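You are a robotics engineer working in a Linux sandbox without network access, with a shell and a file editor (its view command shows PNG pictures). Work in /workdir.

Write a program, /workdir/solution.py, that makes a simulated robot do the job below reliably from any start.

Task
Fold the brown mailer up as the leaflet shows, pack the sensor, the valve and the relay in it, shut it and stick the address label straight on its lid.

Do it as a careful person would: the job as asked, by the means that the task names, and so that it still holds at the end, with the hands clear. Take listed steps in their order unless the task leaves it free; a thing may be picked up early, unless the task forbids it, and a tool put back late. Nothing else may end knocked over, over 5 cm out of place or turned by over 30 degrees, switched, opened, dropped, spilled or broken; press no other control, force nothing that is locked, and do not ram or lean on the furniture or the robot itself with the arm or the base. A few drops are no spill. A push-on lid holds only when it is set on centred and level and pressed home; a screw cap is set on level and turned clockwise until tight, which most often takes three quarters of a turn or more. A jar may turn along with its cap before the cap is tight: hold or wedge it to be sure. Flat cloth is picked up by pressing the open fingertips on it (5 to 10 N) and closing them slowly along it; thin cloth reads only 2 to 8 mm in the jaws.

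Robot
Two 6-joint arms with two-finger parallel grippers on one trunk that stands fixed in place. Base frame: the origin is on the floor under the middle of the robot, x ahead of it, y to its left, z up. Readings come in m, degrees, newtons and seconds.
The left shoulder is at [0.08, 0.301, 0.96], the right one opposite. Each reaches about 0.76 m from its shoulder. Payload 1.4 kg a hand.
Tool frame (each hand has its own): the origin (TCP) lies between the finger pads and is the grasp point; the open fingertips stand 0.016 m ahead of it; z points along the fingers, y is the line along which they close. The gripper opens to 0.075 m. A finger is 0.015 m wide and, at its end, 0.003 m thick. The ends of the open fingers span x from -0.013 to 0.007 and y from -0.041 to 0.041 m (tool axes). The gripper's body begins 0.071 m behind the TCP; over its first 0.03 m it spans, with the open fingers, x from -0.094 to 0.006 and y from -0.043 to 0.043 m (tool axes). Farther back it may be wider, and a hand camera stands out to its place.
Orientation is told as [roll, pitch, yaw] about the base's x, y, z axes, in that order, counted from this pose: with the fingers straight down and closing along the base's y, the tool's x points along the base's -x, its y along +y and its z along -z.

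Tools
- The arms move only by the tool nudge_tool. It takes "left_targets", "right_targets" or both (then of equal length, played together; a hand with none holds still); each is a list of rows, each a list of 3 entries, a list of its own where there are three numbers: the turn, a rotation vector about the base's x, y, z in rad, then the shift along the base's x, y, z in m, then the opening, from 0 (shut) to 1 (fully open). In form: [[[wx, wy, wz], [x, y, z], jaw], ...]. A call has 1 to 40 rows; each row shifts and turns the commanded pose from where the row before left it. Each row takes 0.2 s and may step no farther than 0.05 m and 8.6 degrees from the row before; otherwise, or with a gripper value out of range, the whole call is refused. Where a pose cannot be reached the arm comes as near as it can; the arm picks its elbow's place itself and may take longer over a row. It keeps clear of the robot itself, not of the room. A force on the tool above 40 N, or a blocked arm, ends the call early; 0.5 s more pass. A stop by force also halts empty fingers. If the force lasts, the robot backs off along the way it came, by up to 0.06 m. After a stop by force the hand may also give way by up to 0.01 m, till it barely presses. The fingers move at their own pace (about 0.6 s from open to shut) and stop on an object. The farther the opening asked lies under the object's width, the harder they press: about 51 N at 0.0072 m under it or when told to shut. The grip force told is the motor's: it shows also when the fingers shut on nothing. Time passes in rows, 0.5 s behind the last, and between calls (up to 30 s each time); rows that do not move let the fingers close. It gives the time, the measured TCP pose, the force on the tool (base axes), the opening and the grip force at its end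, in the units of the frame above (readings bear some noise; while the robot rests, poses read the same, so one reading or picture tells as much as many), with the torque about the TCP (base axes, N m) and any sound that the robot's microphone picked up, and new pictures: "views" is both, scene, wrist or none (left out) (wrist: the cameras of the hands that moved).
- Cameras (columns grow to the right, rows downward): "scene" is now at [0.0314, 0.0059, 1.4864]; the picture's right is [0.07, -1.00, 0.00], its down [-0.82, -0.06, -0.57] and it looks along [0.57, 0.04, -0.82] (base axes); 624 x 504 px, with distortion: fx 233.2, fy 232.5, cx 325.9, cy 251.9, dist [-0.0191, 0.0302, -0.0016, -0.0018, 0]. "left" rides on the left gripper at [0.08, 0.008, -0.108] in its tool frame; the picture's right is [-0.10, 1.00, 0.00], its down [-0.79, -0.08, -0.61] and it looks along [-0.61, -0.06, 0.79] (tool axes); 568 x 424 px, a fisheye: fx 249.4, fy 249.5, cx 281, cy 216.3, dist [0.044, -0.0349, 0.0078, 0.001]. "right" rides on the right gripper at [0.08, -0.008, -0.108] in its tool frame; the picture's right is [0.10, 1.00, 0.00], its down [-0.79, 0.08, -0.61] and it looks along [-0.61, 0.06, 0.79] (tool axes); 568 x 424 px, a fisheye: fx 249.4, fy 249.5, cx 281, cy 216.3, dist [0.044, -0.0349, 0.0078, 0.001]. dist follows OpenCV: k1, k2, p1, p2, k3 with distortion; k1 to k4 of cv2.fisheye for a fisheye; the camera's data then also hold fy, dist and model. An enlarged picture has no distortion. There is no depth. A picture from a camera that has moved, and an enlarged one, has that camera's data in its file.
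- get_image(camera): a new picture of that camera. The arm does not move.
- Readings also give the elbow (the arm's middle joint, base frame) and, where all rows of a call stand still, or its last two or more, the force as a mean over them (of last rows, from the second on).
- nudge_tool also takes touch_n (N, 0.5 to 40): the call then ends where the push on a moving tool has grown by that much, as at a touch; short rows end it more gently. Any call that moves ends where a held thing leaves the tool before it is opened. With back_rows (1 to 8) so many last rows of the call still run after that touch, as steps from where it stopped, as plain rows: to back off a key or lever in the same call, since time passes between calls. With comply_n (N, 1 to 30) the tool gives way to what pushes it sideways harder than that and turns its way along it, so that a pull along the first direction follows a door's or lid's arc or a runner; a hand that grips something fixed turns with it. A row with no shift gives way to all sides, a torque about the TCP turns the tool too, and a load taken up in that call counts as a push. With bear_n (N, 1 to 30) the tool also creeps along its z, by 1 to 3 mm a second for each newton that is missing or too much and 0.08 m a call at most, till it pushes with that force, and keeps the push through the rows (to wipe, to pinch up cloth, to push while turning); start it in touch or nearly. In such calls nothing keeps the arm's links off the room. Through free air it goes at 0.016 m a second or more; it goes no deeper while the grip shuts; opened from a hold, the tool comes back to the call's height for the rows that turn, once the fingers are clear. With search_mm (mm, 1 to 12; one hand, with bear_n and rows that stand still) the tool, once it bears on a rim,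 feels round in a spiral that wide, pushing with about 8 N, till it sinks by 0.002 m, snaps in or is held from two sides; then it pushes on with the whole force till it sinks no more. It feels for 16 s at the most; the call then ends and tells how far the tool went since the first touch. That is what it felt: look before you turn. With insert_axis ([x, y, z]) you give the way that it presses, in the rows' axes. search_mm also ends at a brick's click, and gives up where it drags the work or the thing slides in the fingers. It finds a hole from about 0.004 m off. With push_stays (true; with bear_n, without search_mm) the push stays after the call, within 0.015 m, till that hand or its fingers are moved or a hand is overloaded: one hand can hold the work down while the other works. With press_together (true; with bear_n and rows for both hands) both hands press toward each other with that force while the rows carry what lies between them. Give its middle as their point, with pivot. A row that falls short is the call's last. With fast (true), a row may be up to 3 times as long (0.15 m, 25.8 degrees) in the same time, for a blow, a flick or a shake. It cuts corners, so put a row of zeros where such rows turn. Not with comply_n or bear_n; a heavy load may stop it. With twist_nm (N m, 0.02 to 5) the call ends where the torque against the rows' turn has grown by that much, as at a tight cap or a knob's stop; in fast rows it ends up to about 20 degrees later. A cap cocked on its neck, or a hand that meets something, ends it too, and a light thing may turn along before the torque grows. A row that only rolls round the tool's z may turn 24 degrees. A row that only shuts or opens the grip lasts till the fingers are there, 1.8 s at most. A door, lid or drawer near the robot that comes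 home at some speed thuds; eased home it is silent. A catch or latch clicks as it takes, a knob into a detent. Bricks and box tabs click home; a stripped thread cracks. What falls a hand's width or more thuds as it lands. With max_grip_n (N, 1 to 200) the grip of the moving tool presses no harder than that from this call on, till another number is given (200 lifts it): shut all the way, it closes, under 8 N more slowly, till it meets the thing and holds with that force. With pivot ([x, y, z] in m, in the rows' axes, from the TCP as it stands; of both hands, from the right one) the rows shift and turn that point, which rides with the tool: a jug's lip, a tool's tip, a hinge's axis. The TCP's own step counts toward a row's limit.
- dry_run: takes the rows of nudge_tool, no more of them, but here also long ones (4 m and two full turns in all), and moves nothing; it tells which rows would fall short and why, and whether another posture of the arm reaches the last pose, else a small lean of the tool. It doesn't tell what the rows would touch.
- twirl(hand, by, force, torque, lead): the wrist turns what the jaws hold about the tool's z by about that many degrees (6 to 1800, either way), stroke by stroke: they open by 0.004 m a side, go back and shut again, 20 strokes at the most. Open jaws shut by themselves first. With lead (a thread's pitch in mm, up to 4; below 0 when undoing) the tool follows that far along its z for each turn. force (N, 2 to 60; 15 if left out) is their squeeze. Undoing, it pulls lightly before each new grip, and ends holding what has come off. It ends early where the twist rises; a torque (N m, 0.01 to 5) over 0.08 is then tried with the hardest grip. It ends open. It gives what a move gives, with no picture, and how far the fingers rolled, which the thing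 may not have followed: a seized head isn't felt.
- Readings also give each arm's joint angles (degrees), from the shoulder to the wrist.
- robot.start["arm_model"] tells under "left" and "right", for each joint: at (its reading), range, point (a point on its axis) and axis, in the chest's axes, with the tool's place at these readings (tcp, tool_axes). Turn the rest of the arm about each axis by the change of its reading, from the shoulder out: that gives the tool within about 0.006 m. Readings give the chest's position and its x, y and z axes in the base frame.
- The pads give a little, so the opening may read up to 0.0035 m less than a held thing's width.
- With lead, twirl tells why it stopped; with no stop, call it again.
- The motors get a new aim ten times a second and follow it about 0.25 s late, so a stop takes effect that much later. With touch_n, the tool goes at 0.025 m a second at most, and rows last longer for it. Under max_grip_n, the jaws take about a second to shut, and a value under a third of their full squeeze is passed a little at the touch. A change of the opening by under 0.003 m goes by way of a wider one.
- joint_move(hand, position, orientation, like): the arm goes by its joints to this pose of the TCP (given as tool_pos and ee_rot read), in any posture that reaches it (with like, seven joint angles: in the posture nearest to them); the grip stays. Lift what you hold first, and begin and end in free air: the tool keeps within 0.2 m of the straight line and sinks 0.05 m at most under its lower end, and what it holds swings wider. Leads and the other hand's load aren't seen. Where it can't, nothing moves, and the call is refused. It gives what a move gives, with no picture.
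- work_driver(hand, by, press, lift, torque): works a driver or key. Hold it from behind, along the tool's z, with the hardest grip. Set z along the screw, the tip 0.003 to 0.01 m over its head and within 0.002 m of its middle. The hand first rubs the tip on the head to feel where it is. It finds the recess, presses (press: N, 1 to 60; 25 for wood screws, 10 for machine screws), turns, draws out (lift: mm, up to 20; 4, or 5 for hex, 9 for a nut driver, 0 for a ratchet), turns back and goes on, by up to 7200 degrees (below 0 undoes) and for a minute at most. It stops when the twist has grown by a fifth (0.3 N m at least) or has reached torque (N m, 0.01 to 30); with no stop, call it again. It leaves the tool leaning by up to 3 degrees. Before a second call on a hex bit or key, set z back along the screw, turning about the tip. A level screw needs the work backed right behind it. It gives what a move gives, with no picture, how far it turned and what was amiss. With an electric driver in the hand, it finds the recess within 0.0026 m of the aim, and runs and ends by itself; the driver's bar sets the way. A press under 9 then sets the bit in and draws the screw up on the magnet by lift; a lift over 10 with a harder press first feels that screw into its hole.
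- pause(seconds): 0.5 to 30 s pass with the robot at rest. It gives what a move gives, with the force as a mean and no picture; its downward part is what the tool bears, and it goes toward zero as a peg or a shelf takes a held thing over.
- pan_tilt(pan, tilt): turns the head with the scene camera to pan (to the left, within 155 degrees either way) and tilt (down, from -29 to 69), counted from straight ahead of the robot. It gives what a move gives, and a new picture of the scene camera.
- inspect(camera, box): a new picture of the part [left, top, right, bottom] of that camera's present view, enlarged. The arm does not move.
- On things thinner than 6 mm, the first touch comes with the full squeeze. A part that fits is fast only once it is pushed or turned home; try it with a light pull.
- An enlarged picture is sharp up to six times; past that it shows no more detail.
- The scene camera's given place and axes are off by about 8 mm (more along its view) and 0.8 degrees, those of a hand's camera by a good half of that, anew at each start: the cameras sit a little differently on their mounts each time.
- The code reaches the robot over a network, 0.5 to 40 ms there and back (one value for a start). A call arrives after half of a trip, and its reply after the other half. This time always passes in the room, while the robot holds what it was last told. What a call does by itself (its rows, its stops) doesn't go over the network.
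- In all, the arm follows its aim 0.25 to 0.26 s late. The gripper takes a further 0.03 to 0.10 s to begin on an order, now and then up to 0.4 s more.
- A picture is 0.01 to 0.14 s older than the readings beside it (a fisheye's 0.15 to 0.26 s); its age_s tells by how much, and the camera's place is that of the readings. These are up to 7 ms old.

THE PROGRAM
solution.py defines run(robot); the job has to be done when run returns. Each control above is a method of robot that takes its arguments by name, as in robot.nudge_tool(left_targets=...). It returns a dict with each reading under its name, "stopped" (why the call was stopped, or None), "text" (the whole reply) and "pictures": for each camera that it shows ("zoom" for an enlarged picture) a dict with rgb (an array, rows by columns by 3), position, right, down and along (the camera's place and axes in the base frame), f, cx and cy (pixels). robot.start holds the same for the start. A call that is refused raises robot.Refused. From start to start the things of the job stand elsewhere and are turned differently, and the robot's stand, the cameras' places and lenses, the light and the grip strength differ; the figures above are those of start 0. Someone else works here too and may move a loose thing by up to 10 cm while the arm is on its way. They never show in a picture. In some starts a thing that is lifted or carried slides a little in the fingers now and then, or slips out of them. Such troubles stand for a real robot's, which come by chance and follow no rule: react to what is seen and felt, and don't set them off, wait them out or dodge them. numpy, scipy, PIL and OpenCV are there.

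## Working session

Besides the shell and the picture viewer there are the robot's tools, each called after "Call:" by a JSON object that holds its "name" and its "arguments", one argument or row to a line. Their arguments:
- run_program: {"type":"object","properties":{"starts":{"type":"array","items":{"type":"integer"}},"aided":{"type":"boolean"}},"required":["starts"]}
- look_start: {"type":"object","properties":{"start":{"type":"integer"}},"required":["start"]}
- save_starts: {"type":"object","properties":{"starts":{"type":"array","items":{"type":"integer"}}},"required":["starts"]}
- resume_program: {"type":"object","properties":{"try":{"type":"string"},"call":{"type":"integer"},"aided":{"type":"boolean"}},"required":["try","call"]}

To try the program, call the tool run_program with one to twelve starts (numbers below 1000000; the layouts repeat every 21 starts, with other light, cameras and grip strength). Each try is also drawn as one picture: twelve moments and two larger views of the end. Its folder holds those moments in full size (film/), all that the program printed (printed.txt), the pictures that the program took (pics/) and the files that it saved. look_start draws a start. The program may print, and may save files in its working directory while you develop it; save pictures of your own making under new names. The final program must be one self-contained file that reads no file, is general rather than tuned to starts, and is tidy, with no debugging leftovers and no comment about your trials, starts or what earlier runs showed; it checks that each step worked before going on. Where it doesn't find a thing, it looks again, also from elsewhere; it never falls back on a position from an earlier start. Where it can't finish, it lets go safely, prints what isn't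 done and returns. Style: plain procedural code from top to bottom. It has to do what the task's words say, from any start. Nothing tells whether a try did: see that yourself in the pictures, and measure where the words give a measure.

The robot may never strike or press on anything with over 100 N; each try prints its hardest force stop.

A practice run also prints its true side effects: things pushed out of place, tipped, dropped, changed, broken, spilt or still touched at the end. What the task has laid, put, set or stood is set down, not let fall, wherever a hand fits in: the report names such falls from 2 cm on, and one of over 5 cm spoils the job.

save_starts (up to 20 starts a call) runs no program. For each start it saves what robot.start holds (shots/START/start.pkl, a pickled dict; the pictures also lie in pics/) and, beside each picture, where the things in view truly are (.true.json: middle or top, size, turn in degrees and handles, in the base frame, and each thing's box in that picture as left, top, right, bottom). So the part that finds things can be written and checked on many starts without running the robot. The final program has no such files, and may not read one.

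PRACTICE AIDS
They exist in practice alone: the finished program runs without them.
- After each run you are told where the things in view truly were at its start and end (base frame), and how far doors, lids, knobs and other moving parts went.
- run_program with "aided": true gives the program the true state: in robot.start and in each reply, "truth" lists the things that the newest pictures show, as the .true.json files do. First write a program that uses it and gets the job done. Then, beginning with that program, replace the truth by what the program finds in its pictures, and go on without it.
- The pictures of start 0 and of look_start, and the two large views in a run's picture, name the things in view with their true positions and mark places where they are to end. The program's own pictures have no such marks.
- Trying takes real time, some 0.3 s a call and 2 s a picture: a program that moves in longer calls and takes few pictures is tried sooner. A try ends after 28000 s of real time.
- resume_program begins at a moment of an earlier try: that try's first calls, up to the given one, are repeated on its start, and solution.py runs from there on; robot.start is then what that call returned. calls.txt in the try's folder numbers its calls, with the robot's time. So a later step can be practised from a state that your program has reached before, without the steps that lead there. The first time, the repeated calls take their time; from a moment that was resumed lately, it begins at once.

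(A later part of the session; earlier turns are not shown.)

```bash
cd /workdir; cat src/e_find.py; cat src/c_see.py
```

```text
# ---------------------------------------------------------------- finding the mailer, and where the hands truly are

MOUNT = {'left': twist(np.array([79.8, 7.9, -107.3, -28.43, -31.37, 91.77])),
         'right': twist(np.array([79.8, -7.9, -107.3, -30.55, -27.72, 81.10]))}
FINGER_EDGE = np.array([(6.5, 44.5, -8), (6, 40, 16), (6, 37.5, 16), (-6, 37.5, 16), (-27, 38, -8)])


def picture(camera):
    call('pause', seconds=0.5)
    return prepare(dict(call('get_image', camera=camera)['pictures'][camera]))


def scene_camera(pic):
    return camera_pose(pic) @ S['scene']


def hand_camera(h):
    return tool_pose(h) @ S[h]['mount']


def enlarged(place, half):
    """An enlarged picture of what the scene camera sees round a place."""
    view = S['view']
    p = at(inv(scene_camera(view)), place)
    u, v = project(view, p)
    size = view['f'] * half / p[2]
    height, width = view['rgb'].shape[:2]
    box = np.clip([u - size, v - 0.8 * size, u + size, v + 0.8 * size], 0, [width - 1, height - 1] * 2)
    return prepare(dict(call('inspect', camera='scene', box=[int(b) for b in box])['pictures']['zoom']))


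def from_above(pic, camera, image, height=0, scale=3):
    """An image of a camera laid on the table's plane; rows run along x and columns along y, scale mm each."""
    x, y = np.mgrid[100:900:scale, -700:700:scale].astype(float)
    return sample(image, project(pic, at(inv(camera), np.stack([x, y, np.full_like(x, TABLE + height)], -1))))


def find_blank(pic):
    """The pose of the flat blank, by trying its shape at every turn."""
    brown = from_above(pic, scene_camera(pic), pic['brown'], scale=5)
    brown = np.pad(2 * brown - 1, 70, constant_values=-1)
    best = (-1e9, None)
    for yaw in range(0, 360, 4):
        shape = np.zeros((141, 141), np.float32)
        for _, _, _, outline in PANELS.values():
            corners = np.array(outline) @ turn(Z, yaw)[:2, :2].T / 5 + 70
            cv2.fillPoly(shape, [np.round(corners[:, ::-1]).astype(np.int32)], 1)
        _, score, _, (j, i) = cv2.minMaxLoc(cv2.matchTemplate(brown, shape, cv2.TM_CCORR))
        if score / shape.sum() > best[0]:
            best = (score / shape.sum(), flat_pose(100 + 5 * i, -700 + 5 * j, yaw))
    return best[1] if best[0] > 0.3 else None


def fit_mount(h, pic):
    """The hand camera's place on the hand, from the open fingertips in front of the card."""
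    rgb = pic['rgb'].astype(np.float32)
    red = rgb[..., 0] - 0.8 * rgb[..., 2]
    t = np.r_[np.arange(0.1, 0.95, 0.07), 1.3, 1.5, 1.7, np.arange(3.1, 3.95, 0.07)]
    edge = np.column_stack([np.interp(t, range(5), c) for c in FINGER_EDGE.T])
    ahead = np.column_stack([np.interp(t + 0.01, range(5), c) for c in FINGER_EDGE.T])
    edge, ahead = (np.vstack([e, e * [1, -1, 1]]) for e in (edge, ahead))
    v = np.zeros(3)

    def pixels(v, points=edge):
        return project(pic, at(inv(shift(v) @ MOUNT[h]), points))

    for reach in (14, 10, 5, 3, 3):
        px = pixels(v)
        normal = unit(pixels(v, ahead) - px)[:, ::-1] * [-1, 1] * np.sign(edge[:, 1:2])
        steps = np.arange(-reach, reach + 0.1, 0.25)
        line = px[:, None] + steps[:, None] * normal[:, None]
        rise = (sample(red, line + normal[:, None]) - sample(red, line - normal[:, None])).clip(0)
        rise *= (rise > 0.6 * rise.max(1, keepdims=True)) & (abs(steps - steps[rise.argmax(1), None]) < 2)
        good = rise.max(1) > 0.4 * np.percentile(rise.max(1), 80)
        found = px + normal * ((rise @ steps) / (rise.sum(1) + 1e-9))[:, None]
        fit = least_squares(lambda v: np.r_[np.sum((pixels(v) - found) * normal, 1)[good], v / 10], v,
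                            loss='cauchy', f_scale=reach / 5)
        v = fit.x
    return shift(v) @ MOUNT[h] if (abs(fit.fun) < 1).sum() > 0.7 * len(edge) else None


def sight(pic, camera, box):
    """The flat blank's pose in a camera, from a guess that may be some degrees off."""
    pivot = shift(0, 0, -200 if 'dist' in pic else 0)

    def explain(v):
        return [inv(camera @ pivot @ twist(v) @ inv(pivot)) @ box], {}

    v, _, share = fit_outline([pic], explain, [15] * 3 + [4] * 3, (40, 40, 30, 20, 12, 7, 4, 3, 3))
    return explain(v)[0][0] if share > 0.5 else None


def find_mailer():
    """Finds the flat blank with the scene camera, and by it that camera's true height and tilt."""
    for pan, tilt in ((0, 58), (15, 50), (-15, 64)):
        S['view'] = prepare(dict(call('pan_tilt', pan=pan, tilt=tilt)['pictures']['scene']))
        box = find_blank(S['view'])
        if box is None:
            continue
        pic = enlarged(at(box, [0, 70, 0]), 330)
        T = sight(pic, scene_camera(pic), box)
        if T is not None:
            S['box'] = box
            return pic, T
    raise Failed('the flat mailer is not to be seen')


def calibrate(scene_pic, scene_sight):
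    """Finds the offsets of all joints and the cameras' true places from views of the flat blank."""
    views = []
    centre = at(S['box'], [0, 30, 0])
    for h, s in SIDE.items():
        mounts = []
        for yaw, lean, height in ((20, (0, 0), 70), (80, (0, -0.3), 90), (-35, (0.3, -0.2), 100), (45, (0.1, 0), 60)):
            frame = flat_pose(min(centre[0], 440), centre[1] + 20 * s, -s * yaw)
            travel(**{h: [aim([-40, 0, height], [lean[0], s * lean[1], -1], Y, frame=frame, jaw=OPEN)]})
            pic = picture(h)
            mounts.append(fit_mount(h, pic))
            T = sight(pic, hand_camera(h), S['box'])
            if T is not None:
                views.append((h, read_joints(h), T))
        travel(**{h: [parked(h)]})
        mounts = [m for m in mounts if m is not None]
        if not mounts or sum(v[0] == h for v in views) < 2:
            raise Failed('the %s camera does not show the blank and the fingers' % h)
        S[h]['mount'] = shift(np.median([m[:3, 3] for m in mounts], 0) - MOUNT[h][:3, 3]) @ MOUNT[h]

    def misses(v):
        box = S['box'] @ flat_pose(*v[:3], 0)
        scene = inv(camera_pose(scene_pic)) @ box @ inv(scene_sight)
        out = [scene[:3, 3] / 6, rotvec(scene) / 0.5, v[3:] / 2]
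        for h, q, T in views:
            seen = box @ inv(S[h]['mount'] @ T)
            told = forward(h, q + (v[3:9] if h == 'left' else v[9:]))
            out += [(seen - told)[:3, 3] / 1.5, rotvec(seen @ inv(told)) / [0.4, 0.4, 0.8], (seen - forward(h, q))[:3, 3] / 10]
        return np.concatenate(out)

    fit = least_squares(misses, np.zeros(15), loss='soft_l1')
    v = fit.x
    S['box'] = S['box'] @ flat_pose(*v[:3], 0)
    S['scene'] = inv(camera_pose(scene_pic)) @ S['box'] @ inv(scene_sight)
    for h, offsets in (('left', v[3:9]), ('right', v[9:])):
        S[h]['offsets'] = offsets
        S[h]['way'] = way(forward(h, S[h]['q'] + offsets))
    debug('calibration', v[3:9], v[9:], [S[h]['mount'][:3, 3] - MOUNT[h][:3, 3] for h in SIDE], round(np.sqrt(np.mean(fit.fun ** 2)), 2), len(views))


def look(h=None, moved=3, unsure=None, half=290):
    """Updates the mailer's pose and unsure folds from the scene camera, or these and the hand's pose from its camera."""
    unsure = unsure or {}
    pic = picture(h) if h else enlarged(at(S['box'], [0, 40, 60]), half)
    if h:
        S[h]['local'] = np.zeros(6)
    camera = tool_pose(h) if h else scene_camera(pic)

    def state(v):
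        folds = {**S['folds'], **{name: S['folds'].get(name, 0) + a for name, a in zip(unsure, v[9:])}}
        return S['box'] @ flat_pose(*v[:3], 0), folds

    def explain(v):
        box, folds = state(v)
        return [inv(twist_at(camera, v[3:9]) @ S[h]['mount'] if h else camera @ twist(v[3:9])) @ box], folds

    own = [1.5, 1.5, 2, 0.6, 0.6, 1] if h else [0.3] * 3 + [0.03] * 3
    spread = np.array([moved, moved, moved / 2.5] + own + list(unsure.values()), float)
    if h:
        v, _, share = fit_outline([pic], explain, spread, (20, 12, 7, 4, 3, 3))
    else:
        v, _, share = fit_outline([pic], explain, spread, (12, 7, 4, 3, 3), fit_shape(pic, explain, spread))
    debug('look', h, v, round(share, 2), overlay=(pic, explain(v)[0][0], state(v)[1]))
    if share > 0.3:
        S['box'], S['folds'] = state(v)
        if h:
            S[h]['local'] = v[3:9]
    if h:
        S[h]['way'] = {**S[h]['way'], 'pose': twist_at(forward(h, S[h]['q'] + S[h]['offsets']), S[h]['local'] - S[h]['trim'])}
    return share > 0.3


# ---------------------------------------------------------------- pictures

def camera_pose(pic):
    T = shift(1000 * np.array(pic['position']))
    u, _, v = np.linalg.svd(np.column_stack([pic['right'], pic['down'], pic['along']]))
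    T[:3, :3] = u @ v
    return T


def project(pic, p):
    """Pixels of points given in the camera's axes."""
    x, y, z = np.moveaxis(p, -1, 0)
    k = pic.get('dist')
    if 'fish' in str(pic.get('model')):
        r = np.hypot(x, y) + 1e-9
        t = np.minimum(np.arctan2(r, z), 1.6)
        g = t * (1 + k[0] * t ** 2 + k[1] * t ** 4 + k[2] * t ** 6 + k[3] * t ** 8) / r
        x, y = x * g, y * g
    else:
        x, y = x / np.maximum(z, 1), y / np.maximum(z, 1)
        if k is not None:
            r = np.minimum(x * x + y * y, 4)
            g = 1 + k[0] * r + k[1] * r * r
            x, y = x * g + 2 * k[2] * x * y + k[3] * (r + 2 * x * x), y * g + k[2] * (r + 2 * y * y) + 2 * k[3] * x * y
    return np.stack([pic['cx'] + pic['f'] * x, pic['cy'] + pic.get('fy', pic['f']) * y], -1)


def sample(image, px):
    return cv2.remap(image, px.astype(np.float32), None, cv2.INTER_LINEAR, borderValue=0)


def prepare(pic):
    """Adds to a picture how brown each pixel is, how much like the table, and where it shows anything."""
    rgb = pic['rgb'].astype(np.float32)
    red, green, blue = np.moveaxis(cv2.GaussianBlur(rgb, (0, 0), 0.8) + 4, -1, 0)
    warm, mid = np.log(red / blue), np.log(green / blue)
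    valid = np.ones(warm.shape, np.uint8)
    if 'fish' in str(pic.get('model')):
        valid[:] = 0
        cv2.circle(valid, (int(pic['cx']), int(pic['cy'])), 268, 1, -1)
    grey = (valid > 0) & (blue > 50) & (warm < 0.1) & (warm > -0.45)
    if grey.any():
        warm, mid = warm - np.median(warm[grey]), mid - np.median(mid[grey])
    pic['brown'] = ((warm > 0.3) & (warm < 1.15) & (mid > 0.42 * warm) & (mid < 0.8 * warm)).astype(np.float32)
    ratio = np.median((blue / red)[pic['brown'] > 0]) if pic['brown'].any() else 0.55
    pic['pale'] = rgb[..., 2] - 0.8 * ratio * rgb[..., 0]
    pic['red'] = cv2.GaussianBlur(rgb[..., 0] - 0.4 * rgb[..., 2], (0, 0), 1)
    pic['warm'], pic['valid'] = warm, cv2.erode(valid, np.ones((5, 5), np.uint8), borderValue=0)
    return pic


def mailer_mask(pic, T, poses, scale=1):
    """The pixels that the mailer covers, with T leading from its axes to the camera's."""
    mask = np.zeros(np.multiply(pic['valid'].shape, scale), np.uint8)
    for name, (points, _) in RIMS.items():
        px = np.clip(project(pic, at(T @ poses[name], np.concatenate([points, points.mean(0)[None]]))), -3000, 3000)
        for face in ((px + 0.5) * scale - 0.5) * 8:
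            cv2.fillPoly(mask, [face.astype(np.int32)], 1, shift=3)
    return mask


def match_outline(pic, T, folds, reach):
    """Pairs points of the mailer's outline with the nearest border between card and background in the picture."""
    poses = panel_poses(folds)
    mask = mailer_mask(pic, T, poses, 2).astype(np.float32)
    names, points, px, normal = [], [], [], []
    for name, (rim, way) in RIMS.items():
        p = project(pic, at(T @ poses[name], rim))
        n = unit(project(pic, at(T @ poses[name], rim + way)) - p)[..., ::-1] * [1, -1]
        plus, minus = (sample(mask, (p + k * n) * 2 + 0.5) for k in (2.5, -2.5))
        n = n * np.sign(minus - plus)[..., None]
        outer = (np.sum((p - p[::-1]) * n, -1) > 0) & (abs(minus - plus) > 0.9)
        outer &= sample(mask, (p + 7 * n) * 2 + 0.5) < 0.1
        names += [name] * outer.sum()
        points.append(rim[outer]), px.append(p[outer]), normal.append(n[outer])
    names, points, px, normal = np.array(names), np.vstack(points), np.vstack(px), np.vstack(normal)
    if len(px) == 0:
        return names, points, px, normal, 0
    steps = np.arange(-reach - 6, reach + 6.1, 0.5)
    line = px[:, None] + steps[:, None] * normal[:, None]
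    pale, brown, valid = (sample(pic[k].astype(np.float32), line) for k in ('pale', 'brown', 'valid'))
    i = np.arange(12, len(steps) - 12)
    rise = (pale[:, i + 2] - pale[:, i - 2]) / (pale[:, i + 5] + 10).clip(10)
    good = (brown[:, i - 12] > 0.5) & (brown[:, i + 7] < 0.5) & (brown[:, i + 12] < 0.5) & (valid[:, i + 5] * valid[:, i - 12] > 0.9)
    rise = np.where(good & (rise > 0.1), pale[:, i + 2] - pale[:, i - 2], 0)
    best = np.argmax(rise / (1 + (steps[i] / reach) ** 2), 1)
    rows = np.arange(len(px))
    found = (rise[rows, best] > 0) & (best > 0) & (best < len(i) - 1)
    near = i[best][:, None] + np.arange(-3, 4)
    slope = (pale[rows[:, None], near + 1] - pale[rows[:, None], near - 1]).clip(1e-3) ** 2
    offset = (steps[near] * slope).sum(1) / slope.sum(1)
    seen = int(((valid[:, len(steps) // 2] > 0.9) & (brown[:, len(steps) // 2 - 12] > 0.5)).sum())
    return names[found], points[found], (px + offset[:, None] * normal)[found], normal[found], seen


def match_lines(pic, T, folds, reach):
    """Pairs points of the creases, cuts and slots in view with the nearest dark lines in the picture."""
    poses = panel_poses(folds)
    lines = [line for line in LINES if all(abs(folds.get(name, 0)) < 8 for name in line[1])]
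    if not lines:
        return np.array([], str), np.zeros((0, 3)), np.zeros((0, 2)), np.zeros((0, 2)), 0
    names = np.array([panel for panel, _, p in lines for _ in p])
    points = np.vstack([p for _, _, p in lines])
    here, along, across = (np.vstack([at(poses[panel], p + unit(p[1] - p[0]) @ R) for panel, _, p in lines])
                           for R in (np.zeros((3, 3)), np.eye(3), turn(Z, 90)[:3, :3]))
    px, along, across = (project(pic, at(T, p)) for p in (here, along, across))
    along = unit(along - px)
    normal = along[:, ::-1] * [1, -1]
    scale = abs(np.sum((across - px) * normal, 1))
    steps = np.arange(-reach - 1, reach + 1.1, 0.5)
    line = px[:, None] + steps[:, None] * normal[:, None]
    flank = (np.maximum(3, 5 * scale)[:, None] * normal)[:, None]
    middle, one, other = (sum(sample(pic['red'], line + k * flank + j * along[:, None]) for j in (-2, 0, 2)) for k in (0, 1, -1))
    clear = np.min([sample(pic['brown'] * pic['valid'], line + k * flank) for k in (1.3, -1.3)], 0) > 0.9
    depth = np.where(clear, 1 - middle / np.minimum(one, other).clip(10), 0)
    best = np.argmax(depth / (1 + (steps / reach) ** 2), 1)
    deepest = depth[np.arange(len(px)), best]
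    weight = (depth - 0.5 * deepest[:, None]).clip(0) * (abs(steps - steps[best, None]) < 2 + 3 * scale[:, None])
    offset = weight @ steps / (weight.sum(1) + 1e-9)
    seen = clear[:, len(steps) // 2] & (scale > 0.5) & ~hidden(here, inv(T)[:3, 3], poses)
    found = seen & (deepest > 0.05) & (best > 0) & (best < len(steps) - 1)
    return names[found], points[found], (px + offset[:, None] * normal)[found], normal[found], int(seen.sum())


def match(pic, T, folds, reach):
    edges, lines = match_outline(pic, T, folds, reach), match_lines(pic, T, folds, min(reach, 10))
    if reach > 12:
        return edges
    return (*[np.concatenate(pair) for pair in zip(edges[:4], lines[:4])], edges[4] + lines[4])


def outline_misses(pic, T, folds, pairs):
    names, points, px, normal, _ = pairs
    poses = panel_poses(folds)
    moved = np.empty_like(points)
    for name in set(names):
        moved[names == name] = at(poses[name], points[names == name])
    return np.sum((project(pic, at(T, moved)) - px) * normal, 1)


def fit_shape(pic, explain, spread):
    """Finds rough numbers v, within three times their spread, for which the mailer covers the brown of a picture."""
    worth = pic['brown'] - 0.4

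    def score(v):
        (T,), folds = explain(v)
        return (mailer_mask(pic, T, panel_poses(folds)) * worth).sum() - 30 * np.sum((v / spread) ** 2)

    v = np.zeros(len(spread))
    for size in (1, 0.5, 0.25, 0.12):
        for step in size * np.diag(spread)[spread > 1.9]:
            v = max((v + k * step for k in (0, 1, -1, 2, -2)), key=score)
    return v


def fit_outline(pics, explain, spread, reaches, start=0):
    """Finds the numbers v, each about as large as its spread, for which explain(v) lays the mailer on the pictures.

    explain gives the mailer's pose in each camera, and its folds. Returned are v, the information that the
    pictures hold on it, and the share of the outline in view that fits.
    """
    spread = np.asarray(spread, float)
    v = np.zeros(len(spread)) + start

    def misses(v):
        poses, folds = explain(v)
        return np.concatenate([outline_misses(p, T, folds, m) for p, T, m in zip(pics, poses, matches)])

    for reach in reaches:
        poses, folds = explain(v)
        matches = [match(p, T, folds, reach) for p, T in zip(pics, poses)]
        miss = misses(v)
        J = np.column_stack([(misses(v + 0.05 * e) - miss) / 0.05 for e in np.eye(len(v))])
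        step = np.zeros(len(v))
        for width in reach * np.array([1, 0.6, 0.4, 0.3, 0.25, 0.25]):
            weight = 1 / (1 + ((miss + J @ step) / width) ** 2) ** 2 / (4 * width) ** 2
            information = J.T @ (J * weight[:, None])
            step = -np.linalg.solve(information + np.diag(spread ** -2), J.T @ (weight * miss) + v / spread ** 2)
        v = v + step
    return v, information, (abs(misses(v)) < 1.3).sum() / max(sum(m[4] for m in matches), 100)
```

```bash
cd /workdir; cat runs/046_start1/printed.txt | cut -c1-400; ls runs/046_start1 runs/046_start1/film; tail -25 runs/046_start1/calls.txt | cut -c1-200; cat dev/o.py
```

```text
[161] up [ 5.2 -6.8 -4.4] | Linner=4 Rbackear=90 Lwalltop=5 Rfrontear=92 Louter=90 Lbackear=90 Lfrontear=92 box[-7. -8.  1.] y1 t0
[162] up | Linner=4 Rbackear=90 Lwalltop=5 Rfrontear=92 Louter=90 Lbackear=90 Lfrontear=92 box[-7. -8.  1.] y1 t0
[163] level [ -2.6  -9.9 -11.2] | Lwalltop=92 Rbackear=89 Linner=14 Louter=90 Lbackear=92 Lfrontear=92 Rfrontear=91 box[-7. -8.  1.] y1 t0
[164] level | Lwalltop=92 Rbackear=89 Linner=14 Louter=90 Lbackear=92 Lfrontear=92 Rfrontear=91 box[-7. -8.  1.] y1 t0
[165] down [ 0.1 -3.2  0.1] 30.700000000000003 | Linner=61 Louter=89 Rbackear=89 Lbackear=89 Lwalltop=93 Lfrontear=90 Rfrontear=91 back=85 box[-7. -8.  1.] y1 t0
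[166] down | Linner=61 Louter=89 Rbackear=89 Lbackear=89 Lwalltop=93 Lfrontear=90 Rfrontear=91 back=85 box[-7. -8.  1.] y1 t0
[167] 270 [3.6 0.7 7.7] 12.8 | Linner=105 Louter=90 Rbackear=89 Lbackear=90 Lwalltop=70 Lfrontear=90 Rfrontear=91 box[-6. -7.  1.] y1 t0
[168] 270 | Linner=105 Louter=90 Rbackear=89 Lbackear=90 Lwalltop=70 Lfrontear=90 Rfrontear=91 box[-6. -7.  1.] y1 t0
  ! 169 ['stopped in row 6 (left hand): the held thing left the tool; the commanded pose is now the measured one']
[169] False l at [-81.   22.1  17.5] miss [3.  0.1 2.5] rot [ 0.4 -0.4 -0.4] F [ 0.3 -2.9  5.3] gap 12.2 grip 1
[170] shut | Louter=90 Linner=108 Rbackear=89 Lbackear=90 Lwalltop=70 Lfrontear=90 Rfrontear=91 box[-6. -7.  1.] y1 t0
[171] False l at [-87.9  16.3   9.5] miss [-3.9 -5.7 -5.5] rot [-1.4  0.8 -0.7] F [ 0.8  0.1 26.7] gap 12.1 grip 0
[172] shut | Louter=90 Linner=108 Rbackear=89 Lbackear=90 Lwalltop=70 Lfrontear=90 Rfrontear=91 box[-6. -7.  1.] y1 t0
[173] False l at [-87.9  16.3   9.5] miss [-3.9 -5.7 -5.5] rot [-1.5  0.6 -0.6] F [ 0.   0.3 27.5] gap 10.7 grip 8
[174] shut | Louter=90 Linner=109 Rbackear=89 Lbackear=90 Lwalltop=69 Lfrontear=90 Rfrontear=91 box[-6. -7.  1.] y1 t0
[175] False l at [-88.4  15.7   9. ] miss [-4.4 -6.3 -6. ] rot [-1.5  0.9 -0.7] F [-0.4 -0.9 24.2] gap 8.6 grip 40
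[176] shut | Louter=90 Linner=109 Rbackear=89 Lbackear=90 Lwalltop=71 Lfrontear=90 Rfrontear=91 box[-6. -7.  1.] y1 t0
[180] look None [ 0.5  2.1  0.2 -0.  -0.  -0.   0.   0.  -0.  -1.8] 0.79 | Rfrontear=91 Lwalltop=76 Lfrontear=90 Louter=90 box[-6. -6.  1.] y2 t0
CHECKPOINT one call 180 t 340.2
runs/046_start1:
calls.txt
ck_one.n
ck_one.txt
film
film.png
log.pkl
o162.jpg
o164.jpg
o166.jpg
o168.jpg
o170.jpg
o172.jpg
o174.jpg
o176.jpg
o180.jpg
o180.pkl
pics
printed.txt
solution.py

runs/046_start1/film:
00_257s.png
01_271s.png
02_271s.png
03_286s.png
04_286s.png
05_302s.png
06_302s.png
07_320s.png
08_320s.png
09_336s.png
10_336s.png
11_340s.png
156 304.7 s nudge_tool
157 308.0 s nudge_tool
158 308.9 s nudge_tool
159 308.9 s inspect
160 312.9 s nudge_tool
161 316.9 s nudge_tool
162 316.9 s inspect
163 319.5 s nudge_tool
164 319.5 s inspect
165 321.7 s nudge_tool
166 321.7 s inspect
167 322.9 s nudge_tool
168 322.9 s inspect
169 324.7 s nudge_tool
170 324.7 s inspect
171 326.6 s nudge_tool
172 326.6 s inspect
173 327.8 s nudge_tool
174 327.8 s inspect
175 329.0 s nudge_tool
176 329.0 s inspect
177 332.9 s nudge_tool
178 336.5 s nudge_tool
179 340.2 s nudge_tool
180 340.2 s inspect
"o.py run cols width n n n ... : montage of the program's own debug pictures"
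import sys,glob,cv2,numpy as np
d=sys.argv[1]; d=d if '/' in d else f'/workdir/runs/{d}'; cols,w=int(sys.argv[2]),int(sys.argv[3]); a=sys.argv[4:]
F=sorted(glob.glob(d+'/o*.jpg'),key=lambda f:int(f.split('/o')[-1][:-4])); N=[int(f.split('/o')[-1][:-4]) for f in F]
if a: F=[f for f,n in zip(F,N) if any(int(x.split('-')[0])<=n<=int(x.split('-')[-1]) for x in a)]
I=[]
for f in F:
    im=cv2.resize(cv2.imread(f),(w,int(w*0.78)),interpolation=cv2.INTER_AREA); cv2.putText(im,f.split('/o')[-1][:-4],(3,14),0,0.5,(0,0,255),2); I.append(im)
I+=[I[0]*0]*(-len(I)%cols); cv2.imwrite('/workdir/scratch/m.png',np.vstack([np.hstack(I[i:i+cols]) for i in range(0,len(I),cols)]))
```

```bash
cd /workdir; python3 dev/o.py 046_start1 3 520; cat dev/sur.py | head -150
```

```text
"""Offline stand-in for the robot and the blank (own rough model)."""
import numpy as np, mujoco, cv2, copy
from scipy.spatial.transform import Rotation as Rot
from scipy.spatial import ConvexHull
K={}; exec(open('/workdir/dev/core2.py').read(),K)
ik,fk,chain,R0=K['ik'],K['fk'],K['chain'],K['R0']
KP=np.array([80,80,80,10,10,10.]); KD=np.array([5,5,5,1.0,0.8,0.5]); FR=np.radians(K['BAND'])*KP
def rect(x0,x1,y0,y1): return [(x0,y0),(x1,y0),(x1,y1),(x0,y1)]
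def panels():
    P=[('floor',None,None,None,0,[rect(-93,93,-59,59)])]
    P+=[('front wall','floor',(0,-59),(-1,0),180,[rect(-90,90,-123.5,-60.5)]),('back wall','floor',(0,59),(1,0),180,[rect(-90,90,60.5,123.5)]),
        ('lid','back wall',(0,124),(1,0),165,[rect(-82.7,82.7,125,239)]),
        ('tuck flap','lid',(0,239),(1,0),155,[[(-77.5,240),(77.5,240),(77.5,281),(72,294),(60,299),(-60,299),(-72,294),(-77.5,281)]])]
    for s,n in ((-1,'left'),(1,'right')):
        m=lambda L:[(s*x,y) for x,y in L]; ax=(0,-s)
        ear=[(91,62.5),(141,62.5),(144,66),(144,107),(120,119.5),(91,121)]
        P+=[(n+' front ear','front wall',(s*90,0),ax,58,[m([(x,-y) for x,y in ear])]),(n+' back ear','back wall',(s*90,0),ax,58,[m(ear)]),
            (n+' outer wall','floor',(s*93,0),ax,121,[m([(94.5,-59),(99,-60.5),(158.5,-60.5),(158.5,60.5),(99,60.5),(94.5,59)])]),
            (n+' wall top',n+' outer wall',(s*158.5,0),ax,113,[m(rect(158.5,165,-56.5,56.5))]),
            (n+' inner wall',n+' wall top',(s*165,0),ax,113,[m([(165,-56.5),(227.7,-53.7),(227.7,53.7),(165,56.5)])]),
            (n+' lid wing','lid',(s*82.7,0),ax,107,[m([(83.5,126),(95,128),(108,136),(123,153),(138,176),(138,214.5),(83.5,233)])])]
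    return P
PAN=panels()
def fmt(a): return ' '.join('%.6g'%x for x in np.ravel(a))
def quat(R): return fmt(np.roll(Rot.from_matrix(R).as_quat(),1))
def cyl(a,b,r,n=10):
    a,b=np.array(a,float),np.array(b,float); d=(b-a)/np.linalg.norm(b-a); u=np.cross(d,[.3,.5,.8]); u/=np.linalg.norm(u); v=np.cross(d,u)
    t=np.arange(n)*2*np.pi/n; c=r*(np.outer(np.cos(t),u)+np.outer(np.sin(t),v)); return np.vstack([a+c,b+c])
def box(x0,x1,y0,y1,z0,z1): return np.array([(x,y,z) for x in(x0,x1) for y in(y0,y1) for z in(z0,z1)],float)
def sec(z,x0,x1,y0,y1): return [(x,y,z) for x in(x0,x1) for y in(y0,y1)]
FSEC=[sec(16,-6,6,0,2.5),sec(-8,-27,6.5,0.5,7),sec(-24,-43,7,2,15),sec(-46,-72,7,3.5,29),sec(-62,-96,7,4,29)]
class Refused(Exception): pass
class Robot:
    Refused=Refused
    def __init__(s,pose=(0.37,0,-90),k=0.0075,mu_t=0.47,mu_f=1.0,mu_c=0.35,offs=None,angles={},q0=None,dens=0.5,parts=(),imp=100):
        s.mesh=[]; s.col=[]
        def geom(V,col,extra='',name=None):
            s.mesh.append(np.array(V,float)/1000); s.col.append(col); i=len(s.mesh)-1
            return f'<geom type="mesh" mesh="m{i}" name="{name or "g"}#{i}" {extra}/>'
        def arm(h):
            g=K['SIGN'][h]; ct='contype="%d" conaffinity="%d" priority="2" friction="%g 0.005 0.0001" condim="4"'%((2,5,mu_f) if g>0 else (4,3,mu_f))
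            J=lambda i,ax:f'<joint name="{h}{i}" axis="{fmt(ax)}" damping="{KD[i]}" frictionloss="{FR[i]}" armature="{0.03 if i<3 else 0.004}" solreffriction="0.004 1" solimpfriction="0.99 0.999 0.001"/>'
            Bd=lambda p,m:f'<body pos="{fmt(np.array(p)/1000)}" gravcomp="1">'+f'<inertial pos="0 0 0" mass="{m}" diaginertia="0.002 0.002 0.002"/>'
            dk,wh=(70,70,80),(225,225,235)
            x=Bd((60,300*g,960),0.3)+J(0,(0,0,-g))+Bd((20,0,0),0.8)+J(1,(0,1,0))+geom(cyl((0,0,0),(0,0,264),38),wh,ct,h+' upper')
            x+=Bd((0,0,264),1.0)+J(2,(0,1,0))+geom(cyl((40,0,55),(245,0,60),32),wh,ct,h+' forearm')
            x+=Bd((245,0,60),0.5)+J(3,(0,1,0))+geom(cyl((0,-35,0),(0,35,0),32),dk,ct,h+' j4')+geom(cyl((JM[0],0,-74),(JM[1],0,-74),32),dk,ct,h+' j5')+geom(cyl((10,0,0),(JM[0]+15,0,-60),26),dk,ct,h+' j45')
            x+=Bd((0,0,-74),0.35)+J(4,(g,0,0))+Bd((0,0,0),0.4)+J(5,(0,0,g))
            x+=f'<body name="{h}tcp" pos="{fmt(R0@[0.044,0,0.1663])}" quat="{quat(R0)}" gravcomp="1"><inertial pos="-0.04 0 -0.1" mass="0.4" diaginertia="0.001 0.001 0.001"/>'
            x+=geom(cyl((-44,0,-84),(-44,0,-192),31),dk,ct,h+' wrist')+geom(box(-96,7,-45,45,-84,-62),dk,ct,h+' palm')+geom(box(-94,-72,-17,17,-110,-84),dk,ct,h+' palm2')
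            x+=geom(cyl((75,0,-120),(102,0,-120),14,6),(60,60,160),ct,h+' cam')+geom(box(0,80,-5,5,-126,-118),(60,60,160),ct,h+' post')
            for f in(1,-1):
                x+=f'<body gravcomp="1"><inertial pos="0 0 -0.03" mass="0.06" diaginertia="1e-4 1e-4 1e-4"/><joint name="{h}f{f}" type="slide" axis="0 {f} 0" damping="60" armature="0.5" range="0 0.0375"/>'
                for a,b in zip(FSEC,FSEC[1:]): x+=geom(np.array(a+b)*[1,f,1],(50,50,55) if f>0 else (100,60,60),ct,h+(' tip' if a is FSEC[0] else ' finger'))
                x+='</body>'
            return x+'</body>'*7
        def pan(name):
            n,par,o,ax,w,polys=next(p for p in PAN if p[0]==name)
            x=f'<body name="{n}" pos="{pose[0]} {pose[1]} 0.7415" euler="0 0 {np.radians(pose[2])}"><freejoint/>' if par is None else f'<body name="{n}"><joint name="{n}" pos="{o[0]/1000} {o[1]/1000} 0" axis="{ax[0]} {ax[1]} 0" stiffness="{k*w}" damping="{k*w*0.01}" armature="2e-5" range="-1.0 3.0"/>'
            for pl in polys: x+=geom([(a,b,z) for a,b in pl for z in(-1.5,1.5)],(190,150,100),f'density="{dens/0.003}" contype="1" conaffinity="15" friction="{mu_c}"',n)
            return x+''.join(pan(p[0]) for p in PAN if p[1]==name)+'</body>'
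        JM=(30,92)
        body=arm('left')+arm('right')+pan('floor')
        for nm,size,p,yaw,col in parts:
            body+=f'<body name="{nm}" pos="{p[0]} {p[1]} {0.74+size[2]/2000}" euler="0 0 {np.radians(yaw)}"><freejoint/>'+geom(box(-size[0]/2,size[0]/2,-size[1]/2,size[1]/2,-size[2]/2,size[2]/2),col,'mass="0.04" contype="1" conaffinity="15" friction="0.5"',nm)+'</body>'
        xml=f'''<mujoco><compiler angle="radian"/><option timestep="0.002" integrator="implicitfast" cone="elliptic" impratio="{imp}"><flag multiccd="enable"/></option>
<default><geom solref="0.005 1" solimp="0.95 0.99 0.001"/></default><asset>{''.join(f'<mesh name="m{i}" vertex="{fmt(V)}"/>' for i,V in enumerate(s.mesh))}</asset>
<worldbody><geom name="table#" type="plane" size="1 1 1" pos="0 0 0.74" contype="8" conaffinity="7" priority="1" friction="{mu_t}"/>{body}</worldbody>
<contact>{''.join(f'<exclude body1="{n} outer wall" body2="{n} inner wall"/>' for n in('left','right'))}</contact>
<equality>{''.join(f'<joint joint1="{h}f1" joint2="{h}f-1" solref="0.004 1"/>' for h in('left','right'))}</equality>
<actuator>{''.join(''.join(f'<position joint="{h}{i}" kp="{KP[i]}"/>' for i in range(6))+''.join(f'<position joint="{h}f{f}" kp="14000" forcerange="-51 51"/>' for f in(1,-1)) for h in('left','right'))}</actuator></mujoco>'''
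        s.m=m=mujoco.MjModel.from_xml_string(xml); s.d=d=mujoco.MjData(m)
        s.off=np.array([0,0,90,90,90,0.]); s.offs=offs or {h:np.zeros(6) for h in('left','right')}
        s.qa={h:m.joint(h+'0').qposadr[0] for h in('left','right')}; s.cmd={}; s.jaw={}; s.jt={}; s.qt={}
        for h in s.qa:
            s.cmd[h]=(np.array([0.30,0.33*K['SIGN'][h],0.955]),R0.copy()); s.qt[h]=ik(h,*s.cmd[h]); s.jaw[h]=s.jt[h]=1.
            d.qpos[s.qa[h]:s.qa[h]+8]=np.r_[np.radians(s.qt[h]-s.off+s.offs[h]),0.0375,0.0375]
        s.hn=[p[0] for p in PAN[1:]]; s.ha=np.array([m.joint(n).qposadr[0] for n in s.hn]); s.latched=set(); s.hj=np.array([m.joint(n).id for n in s.hn]); s.k0=m.jnt_stiffness[s.hj].copy(); s.amax=np.array([max(12.5,(abs(angles.get(n,0))+7)/0.56) for n in s.hn])
        for n,a in angles.items(): d.qpos[m.joint(n).qposadr[0]]=m.qpos_spring[m.joint(n).qposadr[0]]=np.radians(a)
        s.frames=[]; s.fdt=None; s.hits={}; s.calls=0; s.hull=[ConvexHull(m.mesh_vert[m.mesh_vertadr[i]:m.mesh_vertadr[i]+m.mesh_vertnum[i]]) for i in range(m.nmesh)]
        s.tick(10); s.start=s.read()
    def save(s): return copy.deepcopy((s.d.qpos.copy(),s.d.qvel.copy(),s.m.qpos_spring.copy(),s.amax,s.cmd,s.jaw,s.jt,s.qt,s.latched,s.d.time))
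    def load(s,st):
        s.d.qpos[:],s.d.qvel[:],s.m.qpos_spring[:],s.amax,s.cmd,s.jaw,s.jt,s.qt,s.latched,s.d.time=copy.deepcopy(st); s.tick(1); s.start=s.read()
    def tick(s,n,goal=None):
        m,d=s.m,s.d; goal=goal or {h:ik(h,*s.cmd[h]) for h in s.qa}
        for _ in range(n):
            for j,h in enumerate(s.qa):
                s.qt[h]=s.qt[h]+(goal[h]-s.qt[h])*0.15; s.jt[h]+=np.clip(s.jaw[h]-s.jt[h],-0.033,0.033)
                d.ctrl[8*j:8*j+8]=np.r_[np.radians(s.qt[h]-s.off+s.offs[h]),[s.jt[h]*0.0375-(0.0036 if s.jt[h]<0.005 else 0)]*2]
            mujoco.mj_step(m,d,10)
            a=np.degrees(d.qpos[s.ha]); r=np.degrees(m.qpos_spring[s.ha]); el=0.44*s.amax+7; r2=np.clip(r,np.minimum(a-np.maximum(el,0.44*a+7),1e9),a+el)
            m.qpos_spring[s.ha]=np.radians(r2); s.amax=np.maximum(s.amax,abs(a)); m.jnt_stiffness[s.hj]=s.k0*np.minimum(1,(12.5+s.hard*(s.amax-12.5))/(0.44*s.amax+7))
            for n_ in('left','right'):
                i=[s.hn.index(n_+x) for x in(' outer wall',' wall top',' inner wall')]
                if n_ not in s.latched and a[i[1]]+a[i[2]]>176 and abs(a[i[0]]-90)<6: s.latched.add(n_); s.sound=True
                if n_ in s.latched:
                    m.qpos_spring[s.ha[i]]=np.pi/2
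                    for x in i: m.jnt_stiffness[m.joint(s.hn[x]).id]=3.
            f=np.zeros(6)
            if int(d.time*50+.5)%3==0:
              for i in range(d.ncon):
                g=sorted(m.geom(x).name.split('#')[0] for x in d.contact.geom[i])
                if any(x.split()[-1] in('upper','forearm','j4','j5','j45','wrist','palm','palm2','cam','post','finger') for x in g):
                    mujoco.mj_contactForce(m,d,i,f); key=' / '.join(g)
                    if f[0]>0.3: s.warn(key,f[0])
            if s.fdt and d.time>=s.fnext: s.snap(); s.fnext=d.time+s.fdt
    sound=False; hard=0.0
    def film(s,dt): s.fdt=dt; s.fnext=s.d.time; s.frames=[]
    def snap(s,tag=''): s.frames.append((s.d.geom_xpos.copy(),s.d.geom_xmat.copy(),'%.1f %s'%(s.d.time,tag)))
    def q(s,h): return np.degrees(s.d.qpos[s.qa[h]:s.qa[h]+6])+s.off-s.offs[h]
    def force(s,h):
        P,ax,p,R=chain(h,s.q(h)); J=np.cross(ax,p-P); v=s.m.joint(h+'0').dofadr[0]; return np.r_[-np.linalg.lstsq(J,KP*np.radians(s.qt[h]-s.q(h))-KD*s.d.qvel[v:v+6],rcond=None)[0],0,0,0]
    def read(s,stopped=None):
        r=dict(time=round(s.d.time,1),stopped=stopped,text='sound: click' if s.sound else '',pictures={}); s.sound=False
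        for h in s.qa:
            p,R=fk(h,s.q(h)); r[h+'_tool_pos']=p; r[h+'_ee_rot']=Rot.from_matrix(R@R0).as_euler('xyz',degrees=True); w=s.force(h)
            r[h+'_contact_force']=w[:3]; r[h+'_gripper_force']=abs(s.d.actuator_force[8*(h=='right')+6]); r[h+'_wrist_torque']=w[3:]; r[h+'_finger_gap']=2*s.d.qpos[s.qa[h]+6]
        b=s.d.body('floor'); M=b.xmat.reshape(3,3)
        r['truth']=[dict(name='brown mailer',centre=list(b.xpos.round(4).astype(float)),yaw=round(float(np.degrees(np.arctan2(M[1,0],M[0,0]))),1),tilt=round(float(np.degrees(np.arccos(min(1,M[2,2]))))))]+[dict(name='brown mailer '+n,now=round(float(np.degrees(a)),1)) for n,a in zip(s.hn,s.d.qpos[s.ha])]
        return r
    def nudge_tool(s,left_targets=None,right_targets=None,**kw):
        T={h:t for h,t in(('left',left_targets),('right',right_targets)) if t}; s.calls+=1
        if 'max_grip_n' in kw:
            for h in T:
                for f in (6,7): s.m.actuator_forcerange[8*(h=='right')+f]=np.array([-1,1])*min(51,kw['max_grip_n'])
        for i in range(len(next(iter(T.values())))):
            for _ in range(5):
                for h in T:
                    w,t,s.jaw[h]=T[h][i]; s.cmd[h]=(s.cmd[h][0]+np.array(t)/5,K['rv'](np.array(w)/5)@s.cmd[h][1])
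                s.tick(2)
            s.guard()
            if max(np.linalg.norm(s.force(h)[:3]) for h in T)>40:
                for h in T: s.cmd[h]=fk(h,s.q(h))
                s.tick(25); return s.read('force')
        s.tick(28); return s.read()
    def guard(s):
        if not hasattr(s,'d2'): s.d2=mujoco.MjData(s.m); s.gg={h:[g for g in range(s.m.ngeom) if s.m.geom_contype[g]==c and s.m.geom(g).name.split('#')[0].split()[-1] not in('tip','finger')] for h,c in(('left',2),('right',4))}
        d=s.d2; m=s.m
        for h in s.qa:
            q=ik(h,*s.cmd[h]); d.qpos[s.qa[h]:s.qa[h]+6]=np.radians(q-s.off); p,R=fk(h,s.q(h))
            o=max(np.linalg.norm(p-s.cmd[h][0])/0.11,np.degrees(Rot.from_matrix(R@s.cmd[h][1].T).magnitude())/22)
            if o>1 and np.linalg.norm(s.d.qvel[m.joint(h+'0').dofadr[0]:][:6])<0.3: s.warn('BLOCK '+h,o)
            mg=min((q-K['LO']).min(),(K['HI']-q).min())
            if mg<2: s.warn('LIMIT %s q%d'%(h,np.argmin(np.minimum(q-K['LO'],K['HI']-q))+1),2-mg)
        for a in s.gg['left']:
            for b in s.gg['right']:
                if np.linalg.norm(d.geom_xpos[a]-d.geom_xpos[b])<m.geom_rbound[a]+m.geom_rbound[b]+0.02:
                    x=mujoco.mj_geomDistance(m,d,a,b,0.03,None)
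```

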